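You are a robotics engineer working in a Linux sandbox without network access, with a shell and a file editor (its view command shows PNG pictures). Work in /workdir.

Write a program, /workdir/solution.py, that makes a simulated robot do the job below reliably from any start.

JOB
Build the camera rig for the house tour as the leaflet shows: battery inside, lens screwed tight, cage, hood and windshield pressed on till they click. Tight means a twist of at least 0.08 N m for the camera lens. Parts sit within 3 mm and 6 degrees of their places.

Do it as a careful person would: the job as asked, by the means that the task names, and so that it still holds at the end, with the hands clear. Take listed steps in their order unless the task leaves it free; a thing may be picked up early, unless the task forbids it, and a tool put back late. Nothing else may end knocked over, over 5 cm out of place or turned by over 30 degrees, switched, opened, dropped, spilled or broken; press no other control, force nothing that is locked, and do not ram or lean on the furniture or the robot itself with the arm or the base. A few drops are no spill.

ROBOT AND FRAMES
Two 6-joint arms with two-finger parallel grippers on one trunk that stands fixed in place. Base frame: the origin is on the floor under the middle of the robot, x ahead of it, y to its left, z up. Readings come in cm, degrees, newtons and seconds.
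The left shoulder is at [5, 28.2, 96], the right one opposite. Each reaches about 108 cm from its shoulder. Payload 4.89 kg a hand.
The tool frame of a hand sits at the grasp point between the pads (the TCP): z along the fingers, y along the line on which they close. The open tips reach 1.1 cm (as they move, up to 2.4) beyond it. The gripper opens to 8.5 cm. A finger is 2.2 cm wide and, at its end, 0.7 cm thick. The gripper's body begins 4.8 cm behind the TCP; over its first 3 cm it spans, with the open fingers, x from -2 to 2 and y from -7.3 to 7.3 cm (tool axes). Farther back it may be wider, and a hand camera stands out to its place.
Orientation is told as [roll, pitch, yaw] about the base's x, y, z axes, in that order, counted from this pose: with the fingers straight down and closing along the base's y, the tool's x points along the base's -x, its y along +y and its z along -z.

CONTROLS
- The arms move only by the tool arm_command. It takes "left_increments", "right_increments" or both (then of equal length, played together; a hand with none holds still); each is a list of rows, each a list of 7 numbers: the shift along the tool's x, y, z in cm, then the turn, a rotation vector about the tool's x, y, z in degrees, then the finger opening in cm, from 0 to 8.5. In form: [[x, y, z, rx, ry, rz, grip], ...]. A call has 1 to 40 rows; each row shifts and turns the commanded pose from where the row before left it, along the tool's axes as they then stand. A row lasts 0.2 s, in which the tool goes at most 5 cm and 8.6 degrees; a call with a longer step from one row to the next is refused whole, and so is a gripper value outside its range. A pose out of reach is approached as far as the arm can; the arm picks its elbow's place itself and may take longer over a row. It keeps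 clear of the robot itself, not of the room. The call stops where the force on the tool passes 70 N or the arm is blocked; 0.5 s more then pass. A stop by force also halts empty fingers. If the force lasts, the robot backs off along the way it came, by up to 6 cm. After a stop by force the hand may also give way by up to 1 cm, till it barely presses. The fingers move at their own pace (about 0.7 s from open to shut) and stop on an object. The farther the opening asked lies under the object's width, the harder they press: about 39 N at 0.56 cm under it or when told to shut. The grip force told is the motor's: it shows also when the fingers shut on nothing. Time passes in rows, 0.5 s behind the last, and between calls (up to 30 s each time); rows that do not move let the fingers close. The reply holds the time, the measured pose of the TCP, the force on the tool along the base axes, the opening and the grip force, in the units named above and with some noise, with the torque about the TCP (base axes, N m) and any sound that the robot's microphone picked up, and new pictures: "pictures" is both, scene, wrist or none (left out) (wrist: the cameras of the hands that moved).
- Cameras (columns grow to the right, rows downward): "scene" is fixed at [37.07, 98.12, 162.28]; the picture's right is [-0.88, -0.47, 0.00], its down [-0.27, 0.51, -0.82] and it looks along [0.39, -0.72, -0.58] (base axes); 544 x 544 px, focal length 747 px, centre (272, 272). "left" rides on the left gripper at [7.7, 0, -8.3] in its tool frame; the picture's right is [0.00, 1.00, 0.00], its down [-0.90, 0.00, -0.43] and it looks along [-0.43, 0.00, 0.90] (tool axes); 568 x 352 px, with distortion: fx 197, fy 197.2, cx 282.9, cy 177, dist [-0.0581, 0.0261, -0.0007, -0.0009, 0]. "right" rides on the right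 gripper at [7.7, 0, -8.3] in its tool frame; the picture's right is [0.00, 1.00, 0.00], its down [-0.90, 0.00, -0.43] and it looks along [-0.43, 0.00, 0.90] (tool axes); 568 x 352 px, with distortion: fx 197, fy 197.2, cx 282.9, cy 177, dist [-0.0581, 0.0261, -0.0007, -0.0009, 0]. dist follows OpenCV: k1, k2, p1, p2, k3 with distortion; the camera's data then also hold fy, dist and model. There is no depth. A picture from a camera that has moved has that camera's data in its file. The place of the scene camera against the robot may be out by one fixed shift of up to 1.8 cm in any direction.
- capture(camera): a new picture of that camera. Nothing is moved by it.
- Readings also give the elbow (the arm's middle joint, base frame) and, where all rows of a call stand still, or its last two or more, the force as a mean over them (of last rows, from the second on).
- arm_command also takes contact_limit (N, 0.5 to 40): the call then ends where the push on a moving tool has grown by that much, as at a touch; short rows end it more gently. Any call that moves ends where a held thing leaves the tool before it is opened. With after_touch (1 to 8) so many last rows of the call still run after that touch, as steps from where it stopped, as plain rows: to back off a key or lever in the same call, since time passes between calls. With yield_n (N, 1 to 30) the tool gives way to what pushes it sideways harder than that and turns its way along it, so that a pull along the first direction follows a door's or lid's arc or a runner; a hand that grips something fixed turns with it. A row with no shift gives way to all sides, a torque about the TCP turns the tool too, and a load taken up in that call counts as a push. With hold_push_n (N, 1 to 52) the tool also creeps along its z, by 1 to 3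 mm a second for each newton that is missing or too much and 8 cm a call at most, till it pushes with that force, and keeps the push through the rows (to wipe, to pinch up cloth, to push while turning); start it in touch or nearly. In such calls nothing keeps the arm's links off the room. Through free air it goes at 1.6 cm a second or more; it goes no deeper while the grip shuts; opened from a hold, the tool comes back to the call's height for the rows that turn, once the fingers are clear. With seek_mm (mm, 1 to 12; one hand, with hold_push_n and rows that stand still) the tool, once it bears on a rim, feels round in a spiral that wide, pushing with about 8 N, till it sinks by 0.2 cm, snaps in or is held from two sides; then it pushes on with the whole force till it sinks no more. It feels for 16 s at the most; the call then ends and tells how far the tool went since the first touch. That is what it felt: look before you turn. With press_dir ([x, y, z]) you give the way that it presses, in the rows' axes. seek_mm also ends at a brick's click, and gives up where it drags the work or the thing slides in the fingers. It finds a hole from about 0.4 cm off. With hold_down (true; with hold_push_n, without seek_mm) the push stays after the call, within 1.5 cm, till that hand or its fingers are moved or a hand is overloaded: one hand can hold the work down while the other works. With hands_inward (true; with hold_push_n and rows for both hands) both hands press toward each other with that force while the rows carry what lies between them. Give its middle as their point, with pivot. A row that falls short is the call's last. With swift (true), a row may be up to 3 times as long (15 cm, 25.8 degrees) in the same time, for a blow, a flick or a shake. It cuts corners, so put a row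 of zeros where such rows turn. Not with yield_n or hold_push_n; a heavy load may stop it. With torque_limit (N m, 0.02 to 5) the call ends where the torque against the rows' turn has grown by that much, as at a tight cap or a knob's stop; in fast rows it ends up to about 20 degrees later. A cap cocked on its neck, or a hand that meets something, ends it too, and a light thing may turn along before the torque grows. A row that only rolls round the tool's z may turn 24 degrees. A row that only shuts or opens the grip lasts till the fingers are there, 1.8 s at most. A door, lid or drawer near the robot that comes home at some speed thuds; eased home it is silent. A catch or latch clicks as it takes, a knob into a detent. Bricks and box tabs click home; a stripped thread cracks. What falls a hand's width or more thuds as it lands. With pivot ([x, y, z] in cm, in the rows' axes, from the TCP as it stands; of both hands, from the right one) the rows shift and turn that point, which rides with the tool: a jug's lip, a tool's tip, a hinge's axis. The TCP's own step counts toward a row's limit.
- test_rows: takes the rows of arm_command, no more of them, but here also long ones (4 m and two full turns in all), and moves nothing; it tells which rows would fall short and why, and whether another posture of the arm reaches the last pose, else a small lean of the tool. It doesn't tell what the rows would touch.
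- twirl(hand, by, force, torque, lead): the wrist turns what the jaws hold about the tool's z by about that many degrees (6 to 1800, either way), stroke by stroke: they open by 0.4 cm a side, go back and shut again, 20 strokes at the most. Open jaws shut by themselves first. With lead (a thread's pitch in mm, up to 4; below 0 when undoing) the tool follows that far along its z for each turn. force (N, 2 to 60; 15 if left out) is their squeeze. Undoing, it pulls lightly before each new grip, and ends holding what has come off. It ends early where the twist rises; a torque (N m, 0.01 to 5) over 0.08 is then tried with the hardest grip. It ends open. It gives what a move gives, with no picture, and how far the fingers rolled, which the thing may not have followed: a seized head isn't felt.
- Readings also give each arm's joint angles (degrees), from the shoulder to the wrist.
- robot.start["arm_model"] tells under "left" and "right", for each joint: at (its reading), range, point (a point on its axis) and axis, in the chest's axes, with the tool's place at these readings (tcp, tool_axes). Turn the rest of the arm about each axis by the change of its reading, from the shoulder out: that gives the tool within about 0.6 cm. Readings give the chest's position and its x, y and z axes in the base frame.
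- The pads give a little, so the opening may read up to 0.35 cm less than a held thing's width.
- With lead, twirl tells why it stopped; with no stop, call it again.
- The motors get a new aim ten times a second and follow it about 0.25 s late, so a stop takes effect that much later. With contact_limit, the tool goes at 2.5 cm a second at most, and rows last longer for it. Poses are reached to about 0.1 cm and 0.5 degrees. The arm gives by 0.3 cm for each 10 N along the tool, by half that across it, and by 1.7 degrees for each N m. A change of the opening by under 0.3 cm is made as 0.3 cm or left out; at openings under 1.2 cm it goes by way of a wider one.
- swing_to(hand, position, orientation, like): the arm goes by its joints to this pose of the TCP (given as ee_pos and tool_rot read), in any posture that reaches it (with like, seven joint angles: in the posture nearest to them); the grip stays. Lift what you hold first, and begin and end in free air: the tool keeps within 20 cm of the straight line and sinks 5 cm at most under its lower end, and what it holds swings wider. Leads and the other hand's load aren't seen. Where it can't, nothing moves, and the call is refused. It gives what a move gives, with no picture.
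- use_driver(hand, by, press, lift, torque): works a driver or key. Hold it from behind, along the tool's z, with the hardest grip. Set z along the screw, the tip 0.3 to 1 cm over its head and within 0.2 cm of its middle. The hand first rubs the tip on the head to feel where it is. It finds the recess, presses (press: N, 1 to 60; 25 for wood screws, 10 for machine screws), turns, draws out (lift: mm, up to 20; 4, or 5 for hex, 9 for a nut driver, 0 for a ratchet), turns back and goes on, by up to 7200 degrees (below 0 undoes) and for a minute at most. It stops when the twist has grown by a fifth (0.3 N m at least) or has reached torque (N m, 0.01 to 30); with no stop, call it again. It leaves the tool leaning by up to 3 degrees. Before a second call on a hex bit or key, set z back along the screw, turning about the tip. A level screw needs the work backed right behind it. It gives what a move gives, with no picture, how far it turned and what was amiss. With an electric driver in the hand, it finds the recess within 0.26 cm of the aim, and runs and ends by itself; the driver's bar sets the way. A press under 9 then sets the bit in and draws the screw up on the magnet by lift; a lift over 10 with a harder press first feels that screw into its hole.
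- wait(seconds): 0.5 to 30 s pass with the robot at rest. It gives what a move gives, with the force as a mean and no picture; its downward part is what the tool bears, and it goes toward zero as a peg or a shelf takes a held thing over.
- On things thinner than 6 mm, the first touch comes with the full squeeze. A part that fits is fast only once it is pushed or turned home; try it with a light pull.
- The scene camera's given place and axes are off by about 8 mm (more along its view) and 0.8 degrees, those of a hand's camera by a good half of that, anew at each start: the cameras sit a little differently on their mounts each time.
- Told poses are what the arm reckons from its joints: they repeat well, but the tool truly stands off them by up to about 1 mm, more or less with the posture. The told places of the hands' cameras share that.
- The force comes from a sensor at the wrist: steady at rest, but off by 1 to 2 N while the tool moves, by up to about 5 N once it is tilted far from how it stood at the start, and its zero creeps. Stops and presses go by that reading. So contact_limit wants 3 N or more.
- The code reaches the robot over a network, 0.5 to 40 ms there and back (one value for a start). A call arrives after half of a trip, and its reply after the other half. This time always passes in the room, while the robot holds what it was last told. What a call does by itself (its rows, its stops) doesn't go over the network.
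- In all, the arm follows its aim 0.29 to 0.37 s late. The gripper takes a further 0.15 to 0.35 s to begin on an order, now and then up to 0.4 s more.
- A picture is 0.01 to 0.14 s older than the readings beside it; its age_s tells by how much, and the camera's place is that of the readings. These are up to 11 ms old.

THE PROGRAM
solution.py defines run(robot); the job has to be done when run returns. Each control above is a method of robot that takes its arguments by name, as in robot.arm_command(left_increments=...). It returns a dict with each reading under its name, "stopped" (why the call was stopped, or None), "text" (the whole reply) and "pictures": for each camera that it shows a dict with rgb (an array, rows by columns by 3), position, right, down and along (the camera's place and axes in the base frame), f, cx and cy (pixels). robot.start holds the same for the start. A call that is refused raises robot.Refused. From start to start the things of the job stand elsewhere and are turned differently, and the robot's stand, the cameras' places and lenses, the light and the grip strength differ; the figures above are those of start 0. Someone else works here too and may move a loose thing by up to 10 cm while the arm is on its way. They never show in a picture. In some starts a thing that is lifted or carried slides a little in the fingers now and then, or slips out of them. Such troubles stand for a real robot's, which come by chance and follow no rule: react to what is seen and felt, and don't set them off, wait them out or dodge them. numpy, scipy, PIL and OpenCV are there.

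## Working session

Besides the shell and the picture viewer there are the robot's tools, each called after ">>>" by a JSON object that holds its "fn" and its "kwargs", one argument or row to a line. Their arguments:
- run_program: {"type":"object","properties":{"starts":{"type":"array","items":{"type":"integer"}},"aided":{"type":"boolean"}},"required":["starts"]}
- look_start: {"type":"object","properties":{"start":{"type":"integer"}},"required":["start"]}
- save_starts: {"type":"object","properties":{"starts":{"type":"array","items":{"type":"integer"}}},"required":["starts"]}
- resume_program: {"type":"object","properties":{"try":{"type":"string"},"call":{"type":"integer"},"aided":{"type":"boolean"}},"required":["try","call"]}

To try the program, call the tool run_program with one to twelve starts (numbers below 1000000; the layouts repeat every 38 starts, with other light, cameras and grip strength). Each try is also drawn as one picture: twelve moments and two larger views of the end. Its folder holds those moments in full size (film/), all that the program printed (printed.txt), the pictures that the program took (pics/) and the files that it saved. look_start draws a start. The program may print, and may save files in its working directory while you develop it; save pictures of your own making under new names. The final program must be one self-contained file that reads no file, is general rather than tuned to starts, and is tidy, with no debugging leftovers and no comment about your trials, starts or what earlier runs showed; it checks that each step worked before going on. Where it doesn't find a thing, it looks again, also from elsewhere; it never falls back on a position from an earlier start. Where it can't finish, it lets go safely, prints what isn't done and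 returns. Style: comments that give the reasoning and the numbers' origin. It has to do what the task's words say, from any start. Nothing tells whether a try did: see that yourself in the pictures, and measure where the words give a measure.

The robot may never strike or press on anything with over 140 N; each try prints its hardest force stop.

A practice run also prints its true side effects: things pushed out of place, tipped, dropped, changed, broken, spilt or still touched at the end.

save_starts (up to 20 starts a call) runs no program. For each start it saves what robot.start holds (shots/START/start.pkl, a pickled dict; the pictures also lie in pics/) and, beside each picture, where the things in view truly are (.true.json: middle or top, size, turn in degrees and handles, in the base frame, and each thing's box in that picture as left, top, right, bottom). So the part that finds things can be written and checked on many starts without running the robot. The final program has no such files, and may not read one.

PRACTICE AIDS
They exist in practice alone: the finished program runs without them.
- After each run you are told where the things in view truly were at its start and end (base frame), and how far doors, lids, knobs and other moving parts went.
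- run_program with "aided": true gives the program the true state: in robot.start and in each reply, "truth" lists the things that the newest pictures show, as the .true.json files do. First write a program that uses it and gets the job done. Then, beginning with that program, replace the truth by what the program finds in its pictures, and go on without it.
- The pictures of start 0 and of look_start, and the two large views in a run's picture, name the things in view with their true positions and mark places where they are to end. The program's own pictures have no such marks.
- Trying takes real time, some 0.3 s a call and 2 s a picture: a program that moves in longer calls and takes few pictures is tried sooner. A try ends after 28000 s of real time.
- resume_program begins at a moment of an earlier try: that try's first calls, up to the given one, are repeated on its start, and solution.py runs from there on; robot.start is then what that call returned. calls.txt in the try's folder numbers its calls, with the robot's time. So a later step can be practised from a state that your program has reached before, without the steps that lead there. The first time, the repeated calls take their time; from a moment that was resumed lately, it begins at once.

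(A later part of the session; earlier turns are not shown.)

```bash
cd /workdir && wc -l src/*.py && cat src/a_base.py src/b_shape.py src/c_bulk.py src/d_robot.py
```

```text
   100 src/a_base.py
   196 src/b_shape.py
    92 src/c_bulk.py
   137 src/d_robot.py
   135 src/e_parts.py
   171 src/f_view.py
   156 src/g_fit.py
   183 src/h_search.py
   130 src/i_grasp.py
   214 src/j_hand.py
   423 src/k_bench.py
   177 src/l_plan.py
   329 src/m_job.py
  2443 total
import functools
import itertools
import re

import cv2
import numpy as np
from scipy import ndimage
from scipy.spatial import ConvexHull
from scipy.spatial.transform import Rotation

# ----------------------------------------------------------------------------------------------
# Poses: 4 x 4 matrices or stacks of them, lengths in cm, angles in degrees
# ----------------------------------------------------------------------------------------------

X, Y, Z = np.eye(3)
FINGERS_DOWN = np.diag([-1.0, 1.0, -1.0])       # the tool's axes at roll = pitch = yaw = 0


def unit(v):
    v = np.asarray(v, float)
    return v / np.maximum(np.linalg.norm(v, axis=-1, keepdims=True), 1e-12)


def pose(place=(0, 0, 0), axes=np.eye(3)):
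    """One pose, or a stack of them where places or axes are stacked."""
    T = np.zeros(np.broadcast_shapes(np.shape(place)[:-1], np.shape(axes)[:-2]) + (4, 4))
    T[..., :3, :3], T[..., :3, 3], T[..., 3, 3] = axes, place, 1
    return T


def shift(x=0.0, y=0.0, z=0.0):
    return pose((x, y, z))


def turn(axis, degrees=1.0):
    """A turn about the axis; an axis that is not a unit vector scales the angle."""
    vector = np.asarray(axis, float) * np.asarray(degrees, float)[..., None]
    axes = Rotation.from_rotvec(vector.reshape(-1, 3), degrees=True).as_matrix()
    return pose(axes=axes.reshape(*vector.shape, 3))


def inv(T):
    axes = np.swapaxes(T[..., :3, :3], -1, -2)
    return pose(-(axes @ T[..., :3, 3:])[..., 0], axes)


def apply(T, points):
    """Points (n, 3) moved by one pose, or by each of a stack of poses."""
    points = np.asarray(points, float)
    if T.ndim == 2:
        return points @ T[:3, :3].T + T[:3, 3]
    return points @ np.swapaxes(T[..., :3, :3], -1, -2) + T[..., None, :3, 3]


def turn_vector(T):
    return Rotation.from_matrix(T[..., :3, :3]).as_rotvec(degrees=True)


def angle_between(a, b):
    return np.degrees(np.arccos(np.clip((unit(a) * unit(b)).sum(-1), -1, 1)))


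def angle_about(axis, a, b):
    """The signed angle from a to b, seen along the unit axis."""
    flat = (a * b).sum(-1) - (a * axis).sum(-1) * (b * axis).sum(-1)
    return np.degrees(np.arctan2((np.cross(a, b) * axis).sum(-1), flat))


def align(a, b):
    """The shortest turn that takes direction a to direction b."""
    return turn(unit(np.cross(a, b)), angle_between(a, b))


def frame(place, z, x):
    """The pose at place with this z axis, and its x axis as near to x as can be."""
    z = unit(z)
    y = unit(np.cross(z, x))
    return pose(place, np.stack(np.broadcast_arrays(np.cross(y, z), y, z), -1))


def squared(T):
    """Rid of the rounding errors that pile up in long chains of products."""
    return frame(T[:3, 3], T[:3, 2], T[:3, 0])


def blend(A, B, shares):
    between = pose(A[:3, 3] + np.multiply.outer(shares, B[:3, 3] - A[:3, 3]), A[:3, :3])
    return between @ turn(turn_vector(inv(A) @ B), shares)


def gap(A, B):
    """The distance and the angle between two poses."""
    D = inv(A) @ B
    cosine = (D[..., 0, 0] + D[..., 1, 1] + D[..., 2, 2] - 1) / 2
    return np.linalg.norm(D[..., :3, 3], axis=-1), np.degrees(np.arccos(np.clip(cosine, -1, 1)))


def wrap(degrees):
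    return (degrees + 180) % 360 - 180


# ----------------------------------------------------------------------------------------------
# Solids: what a thing should look like from a given eye point
# ----------------------------------------------------------------------------------------------

(BLACK, GREY, PALE, METAL, RED, BLUE, GLASS, GREEN, ORANGE, YELLOW, PANEL, PAPER, BOARD, TABLE,
 ROOM) = range(15)              # paints; ROOM stands for all that lies round the table


def spread_on_sphere(count):
    """Unit vectors on a Fibonacci spiral."""
    z, a = 1 - (2 * np.arange(count) + 1) / count, 2.399963 * np.arange(count)
    return np.c_[np.sqrt(1 - z * z) * np.cos(a), np.sqrt(1 - z * z) * np.sin(a), z]


DIRECTIONS = spread_on_sphere(150)      # about 17 degrees apart


class Block:
    """A convex solid, given by its corners."""

    def __init__(self, corners, paint):
        self.corners, self.paint = np.array(corners, float), paint
        hull = ConvexHull(self.corners)
        self.planes = np.unique(hull.equations.round(7), axis=0)
        on = np.abs(self.corners @ self.planes[:, :3].T + self.planes[:, 3]) < 1e-5
        self.edges = [(self.corners[i], self.corners[j])
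                      for i, j in itertools.combinations(hull.vertices, 2)
                      if (on[i] & on[j]).sum() >= 2]


class Turned:
    """A solid turned about an axis along z; its profile is a list of (radius, z)."""

    def __init__(self, profile, paint, centre=(0, 0)):
        self.profile, self.paint, self.centre = np.array(profile, float), paint, centre


def span(size):
    return (-size / 2, size / 2) if np.isscalar(size) else size


def box(x, y, z, paint):
    """Each extent is a (from, to) pair, or a size about zero."""
    return Block(list(itertools.product(span(x), span(y), span(z))), paint)


def walls(outer, inner, z, paint, centre=(0, 0)):
    """The four walls of a rectangular socket; outer and inner are sizes along x and y."""
    (a, b), (c, d), (x, y) = np.array(outer) / 2, np.array(inner) / 2, centre
    return [box(np.add(x, xs), np.add(y, ys), z, paint) for xs, ys in (
        ((-a, a), (d, b)), ((-a, a), (-b, -d)), ((c, a), (-d, d)), ((-a, -c), (-d, d)))]


class Shape:
    """A union of solids that can be hit by rays and tells where its edges are seen."""

    SPACING = 0.237     # between the points on an edge: 2 to 4 pixels at the usual distances

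    def __init__(self, solids):
        self.blocks = [s for s in solids if isinstance(s, Block)]
        self.turned = [s for s in solids if isinstance(s, Turned)]
        most = max([len(b.planes) for b in self.blocks], default=1)
        self.planes = np.array([np.resize(b.planes, (most, 4)) for b in self.blocks])
        self.planes = self.planes.reshape(-1, most, 4)
        self.cones = np.array([[*s.centre, *a, *(b - a)] for s in self.turned
                               for a, b in zip(s.profile, s.profile[1:])]).reshape(-1, 6)
        self.paints = np.array([b.paint for b in self.blocks]
                               + [s.paint for s in self.turned for _ in s.profile[1:]])
        points, tangents = [], []
        for a, b in (edge for block in self.blocks for edge in block.edges):
            share = self.shares(np.linalg.norm(b - a))
            points.append(a + share[:, None] * (b - a))
            tangents.append(np.tile(unit(b - a), (len(share), 1)))
        for s in self.turned:
            for radius, z in np.unique(s.profile[s.profile[:, 0] > 0], axis=0):
                a = 2 * np.pi * self.shares(2 * np.pi * radius)
                points.append(np.c_[radius * np.cos(a), radius * np.sin(a), 0 * a] + [*s.centre, z])
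                tangents.append(np.c_[-np.sin(a), np.cos(a), 0 * a])
        self.points, self.tangents = np.vstack(points), np.vstack(tangents)
        self.sides = np.array([[cx, cy, r + s * dr, z + s * dz, dr, dz]
                               for cx, cy, r, z, dr, dz in self.cones if abs(dz) > 0.05
                               for s in self.shares(np.hypot(dr, dz))]).reshape(-1, 6)
        self.hull = self.points[ConvexHull(self.points).vertices]
        self.low, self.high = self.points.min(0), self.points.max(0)
        self.middle = (self.low + self.high) / 2
        self.radius = np.linalg.norm(self.points - self.middle, axis=1).max() + 0.1

    def shares(self, length):
        count = int(length / self.SPACING) + 1
        return (np.arange(count) + 0.5) / count

    def cast(self, eye, rays):
        """For unit rays from the eye: distance to the first surface, its normal, its paint."""
        depth, normal = np.full(len(rays), np.inf), np.zeros((len(rays), 3))
        paint = np.full(len(rays), -1)
        toward = self.middle - eye
        near = np.flatnonzero(toward @ toward - (rays @ toward) ** 2 < self.radius ** 2)
        rays, each = rays[near], np.arange(len(near))
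        if len(near) and self.blocks:
            slope = (rays @ self.planes[..., :3].reshape(-1, 3).T + 1e-12).reshape(
                len(rays), *self.planes.shape[:2])
            t = -(self.planes[..., :3] @ eye + self.planes[..., 3]) / slope
            entering = np.where(slope < 0, t, -np.inf)
            first = entering.max(2)
            first[(first > np.where(slope > 0, t, np.inf).min(2)) | (first < 0)] = np.inf
            which = first.argmin(1)
            depth[near], paint[near] = first[each, which], self.paints[which]
            normal[near] = self.planes[which, entering[each, which].argmax(1), :3]
        if len(near) and len(self.cones):
            cx, cy, r, z, dr, dz = self.cones.T
            climb = rays[:, 2:] + 1e-9
            u, v = rays[:, :1] / climb, rays[:, 1:2] / climb
            ax, ay = eye[0] - cx + u * (z - eye[2]), eye[1] - cy + v * (z - eye[2])
            a = (u * u + v * v) * dz * dz - dr * dr + 1e-12
            b = (ax * u + ay * v) * dz - r * dr
            with np.errstate(invalid="ignore"):
                root = np.sqrt(b * b - a * (ax * ax + ay * ay - r * r))
            s = np.stack([(-b - root) / a, (-b + root) / a])
            t = (z + s * dz - eye[2]) / climb
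            t = np.where((s >= 0) & (s <= 1) & (t > 0), t, np.inf).min(0)
            which = t.argmin(1)
            won = t[each, which] < depth[near]
            t, which, near = t[each, which][won], which[won], near[won]
            outward = unit(eye[:2] + t[:, None] * rays[won, :2] - self.cones[which, :2])
            n = unit(np.c_[outward * dz[which, None], -dr[which]])
            normal[near] = -n * np.sign((n * rays[won]).sum(1, keepdims=True))
            depth[near], paint[near] = t, self.paints[len(self.blocks) + which]
        paint[np.isinf(depth)] = -1
        return depth, normal, paint

    def contours(self, eye):
        """Points and tangents where the turned solids curve out of sight."""
        cx, cy, r, z, dr, dz = self.sides.T
        ex, ey = eye[0] - cx, eye[1] - cy
        with np.errstate(invalid="ignore"):
            half = np.arccos((r + (eye[2] - z) * dr / dz) / (np.hypot(ex, ey) + 1e-9))
        a = np.arctan2(ey, ex) + np.stack([half, -half])
        points = np.stack([cx + r * np.cos(a), cy + r * np.sin(a), z + 0 * a], -1)
        tangents = unit(np.stack([dr * np.cos(a), dr * np.sin(a), dz + 0 * a], -1))
        return points.reshape(-1, 3), tangents.reshape(-1, 3)

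    def outline(self, eye, step=1):
        """The edge points that the eye sees, the direction across each edge, and the paints
        (-1: whatever lies behind) and normals on its two sides.

        A ray just to either side of a point tells whether something hides it, and whether it
        is an edge at all or only a seam between two solids."""
        points, tangents = (np.vstack(pair) for pair in
                            zip((self.points, self.tangents), self.contours(eye)))
        index = np.flatnonzero(~np.isnan(points[:, 0]))[::step]
        points, tangents = points[index], tangents[index]
        distance = np.linalg.norm(points - eye, axis=1)
        across = np.cross(tangents, unit(points - eye))
        end_on = np.linalg.norm(across, axis=1) < 0.3
        across = unit(across)
        rays = unit(np.vstack([points - 0.003 * across, points + 0.003 * across]) - eye)
        depth, normal, paint = (np.reshape(v, (2, len(points), *v.shape[1:]))
                                for v in self.cast(eye, rays))
        depth = np.minimum(depth - distance, 9.0)
        real = ((paint[0] != paint[1]) | (np.abs(depth[0] - depth[1]) > 0.3)
                | ((normal[0] * normal[1]).sum(1) < 0.75))
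        seen = real & ~end_on & (np.abs(depth.min(0)) < 0.3) & (depth.max(0) > -0.08)
        return points[seen], across[seen], paint[:, seen], normal[:, seen]

    def faces(self):
        """As seen from each of the DIRECTIONS: evenly spread points on the visible surface, their
        paints, and the area of the silhouette. The first few points are evenly spread too."""
        spots = 2 * ((np.arange(1500)[:, None] * [0.7548777, 0.5698403]) % 1) - 1   # R2 sequence
        points, paints, areas = [], [], []
        for F in frame(self.middle, DIRECTIONS, X):
            reach = np.abs(apply(inv(F), self.points)[:, :2]).max(0)
            eye = apply(F, 10 * self.radius * Z)
            rays = unit(apply(F, np.c_[spots * reach * 1.1, np.zeros(len(spots))]) - eye)
            depth, _, paint = self.cast(eye, rays)
            hits = np.resize(np.flatnonzero(paint >= 0), 400)
            points.append(eye + depth[hits, None] * rays[hits])
            paints.append(paint[hits])
            areas.append(np.mean(paint >= 0) * 4.84 * reach.prod())
        return np.array(points, np.float32), np.array(paints), np.array(areas)


class Squashed:
    """A shape whose outline is pressed to a share of its width along one unit direction."""

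    def __init__(self, shape, direction, share):
        self.shape, self.press = shape, np.eye(3) + (share - 1) * np.outer(direction, direction)

    def __getattr__(self, name):
        return getattr(self.shape, name)

    def outline(self, eye, step=1):
        back = np.linalg.inv(self.press)
        points, across, paints, normals = self.shape.outline(eye @ back, step)
        return points @ self.press, unit(across @ back), paints, unit(normals @ back)


# ----------------------------------------------------------------------------------------------
# Clearances
# ----------------------------------------------------------------------------------------------

class Bulk:
    """Boxes with rounded corners that enclose something; poses may be stacked, (..., n, 4, 4)."""

    def __init__(self, poses, halves, radii):
        self.poses, self.halves, self.radii = poses, halves, radii

    def __add__(self, other):
        lead = np.broadcast_shapes(self.poses.shape[:-3], other.poses.shape[:-3])
        poses = [np.broadcast_to(b.poses, lead + b.poses.shape[-3:]) for b in (self, other)]
        return Bulk(np.concatenate(poses, -3), np.vstack([self.halves, other.halves]),
                    np.r_[self.radii, other.radii])

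    def at(self, T):
        return Bulk(T[..., None, :, :] @ self.poses, self.halves, self.radii)

    def grown(self, margin):
        return Bulk(self.poses, self.halves, self.radii + margin)

    def reach(self, direction):
        """How far it extends in a unit direction."""
        extents = (np.abs(direction @ self.poses[..., :3, :3]) * self.halves).sum(-1)
        return (self.poses[..., :3, 3] @ direction + extents + self.radii).max(-1)

    def clearance(self, others, enough=2.0):
        """For each stacked pose the gap to the others: never too large, below 0 on overlap."""
        mine, theirs = self.poses.reshape(-1, len(self.radii), 4, 4), others.poses.reshape(-1, 4, 4)
        least = np.full(len(mine), float(enough))
        axes, places = theirs[:, :3, :3], theirs[:, :3, 3]
        centres = mine[..., :3, 3] @ np.swapaxes(axes, 0, 1).reshape(3, -1)
        centres = centres.reshape(*mine.shape[:2], len(axes), 3)
        centres -= np.einsum("kij,ki->kj", axes, places)
        outside = np.linalg.norm(np.maximum(np.abs(centres) - others.halves, 0), axis=-1)
        reach = np.linalg.norm(self.halves, axis=1) + self.radii
        m, i, k = np.nonzero(outside - reach[:, None] - others.radii < enough)
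        # Each near pair in the other box's frame. The gap along any line is a lower bound; it is
        # exact along a face's normal, across two edges, or between the nearest points.
        R, t = np.swapaxes(axes[k], 1, 2) @ mine[m, i, :3, :3], centres[m, i, k]
        a, b, point = self.halves[i], others.halves[k], t
        for _ in range(3):
            on_other = np.clip(point, -b, b)
            local = np.clip(np.einsum("pij,pi->pj", R, on_other - t), -a, a)
            point = t + np.einsum("pij,pj->pi", R, local)
        own = np.swapaxes(R, 1, 2)
        lines = unit(np.concatenate([np.broadcast_to(np.eye(3), R.shape), own,
                                     (point - np.clip(point, -b, b))[:, None]]
                                    + [np.cross(own, e) for e in np.eye(3)], 1))
        gaps = (np.abs(lines @ t[..., None]) - np.abs(lines) @ b[..., None]
                - np.abs(lines @ R) @ a[..., None])[..., 0]
        gaps[np.linalg.norm(lines, axis=-1) < 0.5] = -np.inf
        np.minimum.at(least, m, gaps.max(1, initial=-np.inf) - self.radii[i] - others.radii[k])
        return least

    def cast(self, eye, rays):
        """For unit rays from the eye: the distance to the first box that does not hold the eye."""
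        depth = np.full(len(rays), np.inf)
        for T, half, radius in zip(self.poses.reshape(-1, 4, 4), self.halves, self.radii):
            toward, half = T[:3, 3] - eye, half + radius
            near = np.flatnonzero(toward @ toward - (rays @ toward) ** 2 < half @ half)
            slope = rays[near] @ T[:3, :3] + 1e-12
            middle, reach = toward @ T[:3, :3] / slope, half / np.abs(slope)
            first = (middle - reach).max(1)
            hit = (first < (middle + reach).min(1)) & (first > 0)
            depth[near[hit]] = np.minimum(depth[near[hit]], first[hit])
        return depth


NOTHING = Bulk(np.zeros((0, 4, 4)), np.zeros((0, 3)), np.zeros(0))


def crate(x, y, z, radius=0.0):
    """A box along the axes; each extent is a (from, to) pair, or a size about zero."""
    ends = np.array([span(x), span(y), span(z)], float)
    return Bulk(pose(ends.mean(1))[None], np.abs(ends @ [-0.5, 0.5])[None], np.array([radius]))


def bar(a, b, radius, width=0.0):
    """A rod from a to b, widened across itself toward x."""
    a, b = np.array(a, float), np.array(b, float)
    across = X if abs(unit(b - a)[0]) < 0.99 else Y
    return crate(width, 0, (0, np.linalg.norm(b - a)), radius).at(frame(a, b - a, across))


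def drum(radius, z):
    """An eight-sided prism round a cylinder along z."""
    side = crate(2 * radius, 0.83 * radius, z)
    return sum((side.at(turn(Z, a)) for a in (45, 90, 135)), side)


# ----------------------------------------------------------------------------------------------
# The robot's build
# ----------------------------------------------------------------------------------------------

JOINTS = [0, 1, 3, 4, 5, 6]     # of the seven readings the third belongs to no joint


def rotated(v, axis, degrees):
    a = np.radians(degrees)[..., None]
    along = axis * (axis * v).sum(-1, keepdims=True)
    return along + (v - along) * np.cos(a) + np.cross(axis, v) * np.sin(a)


class Kinematics:
    """One arm as robot.start describes it: a vertical axis, three parallel ones and a wrist."""

    def __init__(self, start, side):
        model, chest = start["arm_model"][side], np.array(start["chest position"])
        self.at = np.array(model["at"])[JOINTS]
        self.low, self.high = np.array(model["range"])[JOINTS].T
        self.axes = unit(np.array(model["axis"])[JOINTS])
        self.points = np.array(model["point"])[JOINTS] + chest
        x, _, z = np.array(model["tool_axes"])
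        self.tool = frame(np.array(model["tcp"]) + chest, z, x)
        self.hand_length = (self.tool[:3, 3] - self.points[4]) @ z
        self.wrist = self.tool[:3, 3] - self.hand_length * z

    def links(self, q):
        """How each of the six links has moved from its described place: (n, 6, 4, 4)."""
        q = np.atleast_2d(q)
        T, moved = np.eye(4), []
        for i in range(6):
            step = np.tile(np.eye(4), (len(q), 1, 1))
            step[:, :3, :3] = Rotation.from_rotvec(
                (q[:, i:i + 1] - self.at[i]) * self.axes[i], degrees=True).as_matrix()
            step[:, :3, 3] = self.points[i] - step[:, :3, :3] @ self.points[i]
            T = T @ step
            moved.append(T)
        return np.stack(moved, 1)

    def forward(self, q):
        return self.links(q)[:, 5] @ self.tool

    def inverse(self, T):
        """Joint angles (n, 6) for a stack of poses, NaN where out of reach.

        Elbow and wrist stay bent the way they are at the start, so that any two solutions
        are joined by a path that meets no singular posture."""
        T = np.reshape(T, (-1, 4, 4))
        (up, n0, _, _, a5, _), (base, shoulder, elbow, pitch, _, _) = self.axes, self.points
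        x, z = T[:, :3, 0], T[:, :3, 2]
        wrist = T[:, :3, 3] - self.hand_length * z
        ahead = unit(np.cross(n0, up)) * np.sign(np.cross(n0, up) @ (self.wrist - base))
        aside = (self.wrist - base) @ n0
        with np.errstate(invalid="ignore"):
            out = np.sqrt((np.cross(wrist - base, up) ** 2).sum(1) - aside ** 2)
            q1 = angle_about(up, out[:, None] * ahead + aside * n0, wrist - base)
            # With the first joint turned back, the next three make a chain in one plane.
            x, z, wrist = (rotated(v, up, -q1) for v in (x, z, wrist - base))
            axis5 = unit(np.cross(n0, z)) * np.sign(np.cross(n0, self.tool[:3, 2]) @ a5)
            target = base + wrist - axis5 * ((self.wrist - pitch) @ a5) - shoulder
            upper, fore, target = (v - n0 * (v @ n0)[..., None]
                                   for v in (elbow - shoulder, pitch - elbow, target))
            bent = angle_about(n0, upper, fore)
            cosine = ((target ** 2).sum(1) - upper @ upper - fore @ fore) / (
                2 * np.linalg.norm(upper) * np.linalg.norm(fore))
            q3 = np.sign(bent) * np.degrees(np.arccos(cosine)) - bent
        q2 = angle_about(n0, upper + rotated(fore, n0, q3), target)
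        total = angle_about(n0, a5, axis5)
        x, z = (rotated(v, n0, -total) for v in (x, z))
        q5 = angle_about(a5, self.tool[:3, 2], z)
        q6 = angle_about(self.axes[5], self.tool[:3, 0], rotated(x, a5, -q5))
        signs = [1, 1, np.sign(self.axes[2] @ n0), np.sign(self.axes[3] @ n0), 1, 1]
        q = self.at + np.stack([q1, q2, q3, total - q2 - q3, q5, q6], 1) * signs
        middle = (self.low + self.high) / 2
        q = middle + wrap(q - middle)
        q[~((q >= self.low) & (q <= self.high)).all(1)] = np.nan
        return q


def fingertip(width):
    """How far the fingers reach past the TCP: each swings on a link of 5.7 cm."""
    return -3.285 + np.sqrt(32.66 - (width / 2 - 0.58) ** 2)


def finger_links(width):
    """The pivots (0, y, z) of one finger's linkage: inner root, inner end, outer end, knuckle."""
    tip, swing = fingertip(width), np.radians(46) * (1 - width / 8.5) - 0.12
    return np.array([(0, 1.32, -7.75), (0, width / 2 + 0.75, tip - 4.45),
                     (0, width / 2 + 2.55, tip - 5.1),
                     (0, 3.06 + 3.17 * np.cos(swing), -8.35 + 3.17 * np.sin(swing))])


def finger_bulk(width):
    face, tip = width / 2, fingertip(width)
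    one = (crate(2.2, (face, face + 0.7), (tip - 3.8, tip - 0.25))
           + crate(1.7, (face, face + 0.7), (tip - 0.3, tip))
           + crate(1.5, (face + 0.7, face + 1.35), (tip - 3.8, tip - 0.6)))
    return one + one.at(turn(Z, 180))


def palm_bulk(width):
    """The hand but for its two finger ends: linkage, body, camera and plug."""
    root, inner, outer, knuckle = finger_links(width)
    one = bar(root, inner, 0.7, 2.6) + bar(inner, outer, 0.7, 1.4) + bar(outer, knuckle, 0.8, 1.2)
    return (one + one.at(turn(Z, 180)) + crate(4.0, 7.6, (-9.0, -5.3))
            + crate(2.0, 3.0, (-13.0, -11.0), 2.8) + crate((6.5, 10.3), 4.0, (-12.4, -8.5))
            + crate((3.0, 8.0), 3.0, (-14.5, -11.0)) + crate((-5.7, -3.0), 3.4, (-13.0, -8.9)))


def hand_bulk(width):
    """Only the fingers' shape is known closely enough to do without a margin."""
    return finger_bulk(width) + palm_bulk(width).grown(0.3)


def arm_bulk(kin, q):
    """The arm from the shoulder to the flange, at each of the joint angles q."""
    _, shoulder, elbow, pitch, roll, _ = kin.points
    tool, out = kin.tool[:3, 2], unit(kin.wrist - roll)
    upper_end = elbow + kin.axes[1] * (kin.axes[1] @ (shoulder - elbow))
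    # The forearm's housing at the wrist reaches 6.8 cm from the joint.
    rods = [(1, shoulder, upper_end, 6.0), (2, elbow, upper_end, 6.5), (2, elbow, pitch, 6.8),
            (3, pitch + 2 * unit(pitch - roll), roll, 4.2), (4, roll - 2 * out, kin.wrist, 4.2),
            (4, kin.wrist - 2 * tool, kin.wrist + 8 * tool, 4.2)]
    links = kin.links(q)
    return sum((bar(a, b, radius).at(links[:, i]) for i, a, b, radius in rods), NOTHING)


# One finger's end, seen from its tip's middle on the gripping face: rubber, plate and backing.
PAD = [Block([(side * x, y, z) for side in (1, -1) for y in layer
              for x, z in ((1.095, -3.76), (1.095, -0.48), (0.95, -0.14), (0.61, 0))], paint)
       for layer, paint in (((0, 0.15), BLACK), ((0.15, 0.67), GREY))]
PAD += [Block([(x, y, z) for x in span(1.38) for y, z in (
    (0.67, -3.76), (1.35, -3.76), (1.35, -1.16), (1.15, -0.66), (0.67, -0.66))], BLACK)]
PAD_SHAPE, PAD_ROOT = Shape(PAD), crate(2.8, (-0.1, 1.8), (-6, -3.6))
```

```bash
cd /workdir && cat src/e_parts.py src/f_view.py
```

```text
# ----------------------------------------------------------------------------------------------
# The things of the job. Sizes are measured from close pictures and with the gripper's jaws.
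# ----------------------------------------------------------------------------------------------

TABLE_TOP, BOARD_TOP = 74.0, 74.8


def tripod_solids():
    """The origin is on the table under the column; the single leg points back, along +y."""
    solids = walls((3.56, 2.96), (2.5, 1.9), (5.2, 10.0), BLACK)
    solids += [box(3.56, 2.96, (4.0, 5.2), BLACK),
               Turned([(0, 2.4), (2.4, 2.4), (2.4, 4.0), (0, 4.0)], BLACK)]
    leg = [(r, y, z) for r, width, heights in ((1.5, 2.24, (2.2, 3.83)), (9.23, 1.42, (0.4, 1.08)))
           for y in span(width) for z in heights]
    return solids + [Block(apply(turn(Z, a), leg), GREY) for a in (90, 210, 330)]


def cage_solids():
    """The origin is under the skirt; the round socket is at -x, the square shoe at +x."""
    return (walls((4.58, 3.98), (3.66, 3.06), (0, 2.85), RED)
            + walls((3.66, 3.06), (2.8, 2.2), (1.15, 2.85), RED)
            + walls((6.48, 3.98), (5.73, 3.33), (3.4, 4.57), RED)
            + walls((2.38, 2.38), (1.48, 1.48), (3.4, 4.97), METAL, (6.9, 0))
            + [box(16.4, 3.98, (2.85, 3.4), RED),
               Turned([(1.3, 3.4), (1.3, 5.18), (0.86, 5.18), (0.86, 3.4)], BLACK, (-6.7, 0))])


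def camera_solids():
    """The origin is on the back; the lens mount faces +z, the red button +y."""
    button = [(1.7 + 0.52 * np.cos(a), y, 1.58 + 0.52 * np.sin(a))
              for a in np.radians(np.arange(22.5, 360, 45)) for y in (2.7, 2.8)]
    return [box(5.6, 5.54, (0, 3.19), PALE), box(4.37, (-1.31, 2.36), (-0.02, 0), BLACK),
            Turned([(1.64, 3.19), (1.64, 3.2), (0, 3.2)], BLACK, (0, 0.57)),
            Turned([(1.19, 3.2), (1.19, 3.62), (0, 3.62)], METAL, (0, 0.57)),
            Turned([(0.82, 3.62), (0.82, 3.72), (0, 3.72)], GREEN, (0, 0.57)), Block(button, RED)]


def light_solids():
    """The origin is under the foot; the panel and the rails for the filter face -y."""
    solids = [box(1.38, 1.38, (0, 2.16), BLACK), box(5.38, (-1.0, 1.16), (2.16, 6.44), BLACK),
              box(4.75, (-1.7, -1.0), (2.16, 2.55), BLACK),
              box(4.75, (-1.7, -1.41), (2.55, 2.89), BLACK),
              box(4.0, (-1.02, -1.0), (2.86, 6.26), PANEL)]
    for side in (1, -1):
        solids += [box((side * 2.375, side * 2.69), (-1.7, -1.0), (2.16, 6.44), BLACK),
                   box((side * 2.04, side * 2.375), (-1.7, -1.41), (2.89, 6.44), BLACK)]
    return solids


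def ring(outer, inner, top, centre):
    return Turned([(outer, 0.8), (outer, top), (inner, top), (inner, 0.8)], BOARD, centre)


SOLIDS = {
    "table": [box(80, 125, (-3, 0), TABLE)],
    "left board": [box(25, 24, (0, 0.8), BOARD),
                   *walls((2.95, 3.55), (1.95, 2.55), (0.8, 2.0), BOARD, (-7, -7))],
    "right board": [box(25, 24, (0, 0.8), BOARD), ring(1.65, 0.85, 2.4, (6, -1)),
                    ring(0.65, 0, 2.0, (6, -8)),
                    *walls((2.5, 2.5), (1.5, 1.5), (0.8, 2.2), BOARD, (6, 7)),
                    *walls((1.4, 5.7), (0.4, 4.7), (0.8, 2.0), BOARD, (-7, -7.5))],
    "leaflet": [box((0.5, 19.5), 42, (0, 0.15), PAPER), box((14, 14.2), 26, (0, 24), PAPER),
                Block([(x + d, y, z) for y in span(42.1) for x, z in ((0, 0.1), (14.9, 26.6))
                       for d in (0, 0.15)], PAPER)],
    "tripod": tripod_solids(),
    "battery": [box(2.4, 1.8, (0, 6.2), BLUE)],
    "cage": cage_solids(),
    "camera": camera_solids(),
    "lens": [Turned([(0, 0.65), (1.22, 0.65), (1.22, 0), (1.61, 0), (1.66, 2.0)], BLACK),
             Turned([(1.66, 2.0), (1.66, 2.2)], METAL),
             Turned([(1.66, 2.2), (1.62, 2.36), (1.33, 2.36), (1.33, 3.0), (1.1, 3.0)], BLACK),
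             Turned([(1.1, 3.0), (0, 3.05)], GLASS)],
    "hood": [Turned([(1.45, 0), (1.81, 0), (1.81, 0.72), (2.04, 0.72), (2.04, 2.0), (1.68, 2.0),
                     (1.68, 0.8), (1.45, 0.8), (1.45, 0)], GREY)],
    "light": light_solids(),
    "filter": [Block([(side * x, y, z) for side in (1, -1) for y in span(0.28)
                      for x, z in ((2.3, 0), (2.3, 4.82), (1.91, 5.32))], ORANGE)],
    "microphone": [Turned([(0, 0), (0.77, 0), (0.77, 3.82)], BLACK),
                   Turned([(0, 3.82), (1.1, 3.82), (1.1, 4.25), (0.8, 4.25), (0.8, 7.85),
                           (0.6, 8.15), (0, 8.15)], METAL)],
    "windshield": [Turned([(0, 3.9), (0.85, 3.9), (0.85, 0), (1.4, 0), (1.69, 0.42), (1.69, 4.14),
                           (1.55, 4.79), (1.18, 5.39), (0, 5.7)], YELLOW)],
}
BULKS = {
    "table": crate(80, 125, (-74, 0)),
    "left board": crate(25, 24, (0, 0.8)) + crate(2.95, 3.55, (0, 2.0)).at(shift(-7, -7)),
    "right board": sum((crate(x, y, (0, top)).at(shift(*centre)) for x, y, top, centre in (
        (25, 24, 0.8, (0, 0)), (3.3, 3.3, 2.4, (6, -1)), (1.3, 1.3, 2.0, (6, -8)),
        (2.5, 2.5, 2.2, (6, 7)), (1.4, 5.7, 2.0, (-7, -7.5)))), NOTHING),
    "leaflet": crate((0, 9), 42, (0, 30.5)).at(turn(Y, 29.3)) + crate((8, 19.5), 42, (0, 14)),
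    "tripod": sum((crate(8.6, 2.24, 1.2).at(turn(Z, a) @ shift(5.0, 0, 2.0) @ turn(Y, 19.5))
                   for a in (90, 210, 330)), crate(3.56, 2.96, (4, 10)) + crate(4.8, 4.8, (0, 4))),
    "battery": crate(2.4, 1.8, (0, 6.2)),
    "cage": (crate(4.58, 3.98, (0, 2.85)) + crate(16.4, 3.98, (2.85, 3.4))
             + crate(6.48, 3.98, (3.4, 4.57)) + crate((5.71, 8.09), 2.38, (3.4, 4.97))
             + crate((-8.0, -5.4), 2.6, (3.4, 5.18))),
    "camera": (crate(5.6, 5.54, (0, 3.2)) + crate(2.4, (-0.63, 1.77), (3.2, 3.72))
               + crate((0.8, 2.6), (2.7, 2.9), (0.7, 2.5))),     # no finger may near the button
    "lens": drum(1.66, (0, 3.0)),
    "hood": drum(2.04, (0, 2.0)),
    "light": sum((crate(x, (-1.7, -1.0), z) for x, z in (
        (5.38, (2.16, 2.89)), ((2.04, 2.69), (2.16, 6.44)), ((-2.69, -2.04), (2.16, 6.44)))),
        crate(1.38, 1.38, (0, 2.16)) + crate(5.38, (-1.0, 1.16), (2.16, 6.44))),
    "filter": crate(4.6, 0.28, (0, 5.32)),
    "microphone": crate(1.6, 1.6, (0, 8.15)) + crate(2.2, 2.2, (3.65, 4.45)),
    "windshield": drum(1.69, (0, 5.7)),
}


class Thing:
    """Something on the table. spins: how many turns about its z leave it the same. ups: which of
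    its own directions may point up when it lies about; with none it only ever stands flat."""

    def __init__(self, name, spins=1, ups=(), yaws=range(0, 360, 15)):
        self.name, self.shape, self.bulk, self.ups = name, Shape(SOLIDS[name]), BULKS[name], ups
        self.symmetries = turn(Z, np.arange(0, 360, 360 / spins))
        self.stances = np.zeros((0, 4, 4))
        for up in ups or [Z]:
            for T in turn(Z, yaws) @ inv(frame((0, 0, 0), up, Y if up[0] else X)):
                if not (gap(T @ self.symmetries, self.stances[:, None])[1] < 1).any():
                    self.stances = np.r_[self.stances, [T]]
        self.pose = None
        self.views = []         # the pictures that show it where it is now

    @property
    def middle(self):
        return apply(self.pose, self.shape.middle)

    def like(self, T, other):
        """Of the poses that look just like T, the one that is nearest to the other."""
        if len(self.symmetries) > 2:
            return frame(T[:3, 3], T[:3, 2], align(other[:3, 2], T[:3, 2])[:3, :3] @ other[:3, 0])
        return (T @ self.symmetries)[gap(T @ self.symmetries, other)[1].argmin()]


# ----------------------------------------------------------------------------------------------
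# Pictures
# ----------------------------------------------------------------------------------------------

# Where a hand's camera is meant to sit in the tool frame (x: picture's right, z: its view).
CAMERA_MOUNT = frame((7.7, 0, -8.3), (-0.4304, 0, 0.9026), Y)


# Each paint's colours from full light to deep shade, with their share in per cent. They are read
# from the hands' pictures after scaling these so that the table's median colour is WOOD.
WOOD = (200, 153, 100)
SWATCHES = {
    BLACK: "5e5a58:12 67503a:5 403b39:15 34261c:29 2f251e:31 180b0a:2 0f0d0c:6",
    GREY: "848080:64 5b504a:14 523f31:16 332e2a:5",
    PALE: "b4afac:70 857669:12 7b6c5e:12 64503f:6",
    METAL: "c2bab6:13 857972:19 8b7056:9 64564a:22 5e4d3e:23 654933:7 3f1814:6",
    RED: "ec8b81:8 da5349:7 ae2c22:26 752b1c:11 85180c:11 711610:30 4b0604:6",
    BLUE: "8392b5:11 526b9b:13 4166a0:14 635f68:11 625551:9 3d455d:25 3c3c47:17",
    GLASS: "c8c7cb:6 7b7980:9 53535f:16 47495a:18 393f53:51",
    GREEN: "e6e8eb:6 737a76:11 44514d:14 304340:14 28423f:21 213e3c:26 193d3c:7",
    ORANGE: "d2a779:5 ba854d:11 b87d3d:19 bc7b34:15 b97226:21 9b5c20:17 915621:12",
    YELLOW: "c3a260:8 c7aa4f:11 c0a23b:15 bd9e2e:28 916a17:13 7f5c25:11 7f5919:14",
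    PANEL: "a5906e:44 847051:32 725d3e:16 5e5141:8",
    PAPER: "c8bcb2:83 95695f:5 6c6157:12",
    BOARD: "c8b28e:95 69533a:5",
    TABLE: "d6ae84:10 cea06c:15 c79661:30 be8d58:45",
    ROOM: "918379:14 786d67:42 635851:19 5e4e41:14 4f2a17:3 292523:8",
}
# Colours are compared by brightness, warmth and greenness, each in units of its usual scatter.
TONES = np.array([[1 / 3, 1, -0.5], [1 / 3, 0, 1], [1 / 3, -1, -0.5]]) / [0.16, 0.1, 0.04]


def tone(colours):
    return (np.log(np.add(colours, 15.0)) @ TONES).astype(np.float32)


PAINT_TONES = [tone([list(bytes.fromhex(s[:6])) for s in text.split()]) for text in SWATCHES.values()]
PAINT_SHARES = [[int(s[7:]) for s in text.split()] for text in SWATCHES.values()]
MEAN_TONES = np.array([np.average(t, 0, s) for t, s in zip(PAINT_TONES, PAINT_SHARES)])
# A face that looks up is brighter than an upright one, which the table's wood tints warm.
LIT = np.array([3.5, -3.0, 0.0])


def paint_odds(colours):
    """The log likelihood of each colour (n, 3) under each paint: (n, paints)."""
    tones = tone(colours)
    odds = np.zeros((len(SWATCHES), len(tones)), np.float32)
    for paint in SWATCHES:
        for swatch, share in zip(PAINT_TONES[paint], PAINT_SHARES[paint]):
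            apart = tones - swatch
            # Student's t with five degrees of freedom: its long tails forgive odd light.
            odds[paint] += share / (1 + np.einsum("ij,ij->i", apart, apart) / 5) ** 4
    return np.log(odds.T + 0.02 * odds.mean(0)[:, None] + 0.01)


class Eye:
    """A hand's camera: its lens, how it sits off its told place, and its colour cast."""

    def __init__(self, picture):
        self.size = np.array(np.shape(picture["rgb"])[1::-1])
        self.focal = np.array([picture["f"], picture.get("fy", picture["f"])])
        self.centre = np.array([picture["cx"], picture["cy"]])
        self.dist = np.array(picture.get("dist", np.zeros(5)), float)
        self.error = np.eye(4)
        self.gain = np.ones(3, np.float32)
        # One ray for each square of 2 x 2 pixels, in the camera's own frame.
        grid = np.stack(np.meshgrid(*(np.arange(0.5, n, 2) for n in self.size)), -1)
        flat = cv2.undistortPointsIter(((grid - self.centre) / self.focal).reshape(-1, 1, 2),
                                       np.eye(3), self.dist, None, None, (3, 20, 1e-7))[:, 0]
        self.rays, self.grid_shape = unit(np.c_[flat, np.ones(len(flat))]), grid.shape[:2]

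    def pixels(self, points):
        """Where points in the camera's own frame are seen (OpenCV's lens model)."""
        depth = np.maximum(points[..., 2], 0.5)
        x, y = (np.clip(points[..., i] / depth, -2, 2) for i in (0, 1))
        k1, k2, p1, p2, k3 = self.dist.tolist()
        r2 = x * x + y * y
        near = np.minimum(r2, 3.2)      # the model holds only out to the picture's corners
        scale = 1 + near * (k1 + near * (k2 + near * k3))
        (cx, cy), (fx, fy) = self.centre.tolist(), self.focal.tolist()
        return np.stack([cx + fx * (x * scale + 2 * p1 * x * y + p2 * (r2 + 2 * x * x)),
                         cy + fy * (y * scale + 2 * p2 * x * y + p1 * (r2 + 2 * y * y))], -1)

    def inside(self, pixels, margin=0):
        (u, v), (right, bottom) = np.moveaxis(pixels, -1, 0), (self.size - 1 - margin).tolist()
        return (u >= margin) & (u <= right) & (v >= margin) & (v <= bottom)


class View:
    """One picture, with the robot as it stood in it."""

    def __init__(self, picture, eye, robot_bulk, pads):
        self.rgb = np.asarray(picture["rgb"], np.uint8)
        self.told = frame(np.array(picture["position"]), picture["along"], picture["right"])
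        self.eye, self.robot_bulk, self.pads = eye, robot_bulk, pads
        self.arm_error = np.eye(4)
        self.drawn = {}

    @property
    def pose(self):
        return self.told @ self.arm_error @ self.eye.error

    def project(self, points):
        return self.eye.pixels(apply(inv(self.pose), points))

    def image(self):
        return self.rgb.astype(np.float32) / 255

    def colours(self):
        """The picture at half its size, one row for each of the eye's rays."""
        small = cv2.resize(self.rgb, self.eye.grid_shape[::-1], interpolation=cv2.INTER_AREA)
        return small.reshape(-1, 3).astype(np.float32)

    def odds(self):
        return paint_odds(self.colours * self.eye.gain)

    def edge_maps(self):
        """For eight directions and each of the eye's rays: how clear an edge crosses there."""
        level = cv2.GaussianBlur(self.image.mean(2), (0, 0), 1.5) + 0.1
        down, right = np.gradient(cv2.GaussianBlur(self.image, (0, 0), 0.8), axis=(0, 1))
        change = np.array([np.linalg.norm(right * np.cos(a) + down * np.sin(a), axis=2)
                           for a in np.arange(8, dtype=np.float32) * np.pi / 8])
        clear = np.clip((change - 1.5 * np.roll(change, 4, 0)) / level / 0.08, 0, 1)
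        return ndimage.maximum_filter(clear, (1, 2, 2))[:, 1::2, 1::2].reshape(8, -1)

    def draw(self, thing):
        """Depth and paint along each of the eye's rays, of one thing or (None) of the robot."""
        T = self.pose if thing is None else inv(thing.pose) @ self.pose
        if thing not in self.drawn or not np.allclose(self.drawn[thing][0], T, atol=0.004):
            rays = self.eye.rays @ T[:3, :3].T
            if thing is None:
                depth, paint = self.robot_bulk.grown(0.1).cast(T[:3, 3], rays), ROOM
            else:
                depth, _, paint = thing.shape.cast(T[:3, 3], rays)
            hit = np.flatnonzero(np.isfinite(depth))
            self.drawn[thing] = T, hit, depth[hit], np.broadcast_to(paint, depth.shape)[hit]
        return self.drawn[thing][1:]


class Backdrop:
    """What a view should show of the things that are known, to weigh guesses against."""

    def __init__(self, view, things):
        self.view, self.back = view, inv(view.pose)
        self.depth = np.full(len(view.eye.rays), 500.0, np.float32)
        self.paint = np.full(len(view.eye.rays), ROOM)
        for thing in [None, *things]:
            hit, depth, paint = view.draw(thing)
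            nearer = depth < self.depth[hit]
            self.depth[hit[nearer]], self.paint[hit[nearer]] = depth[nearer], paint[nearer]
        # A single pixel counts for 3 at most, since neighbouring ones err together.
        known = view.odds[np.arange(len(self.paint)), self.paint]
        # What is seen against a known part, or against the leaflet's print, counts for less.
        most = np.where(self.paint <= PAPER, 0.7, 3).astype(np.float32)
        self.gains = np.clip(view.odds - known[:, None], -3, most[:, None])

    def cells(self, points):
        """For points in the camera's frame: the number of the ray, and whether they are seen."""
        eye = self.view.eye
        pixels = eye.pixels(points)
        seen = eye.inside(pixels) & (points[..., 2] > 3)
        column, row = np.moveaxis(((pixels + 0.5) / 2).astype(np.int32), -1, 0)
        cell = (row * eye.grid_shape[1] + column) * seen
        distance = np.sqrt(np.einsum("...i,...i->...", points, points))
        return cell, seen & (distance < self.depth[cell] + 0.5)
```

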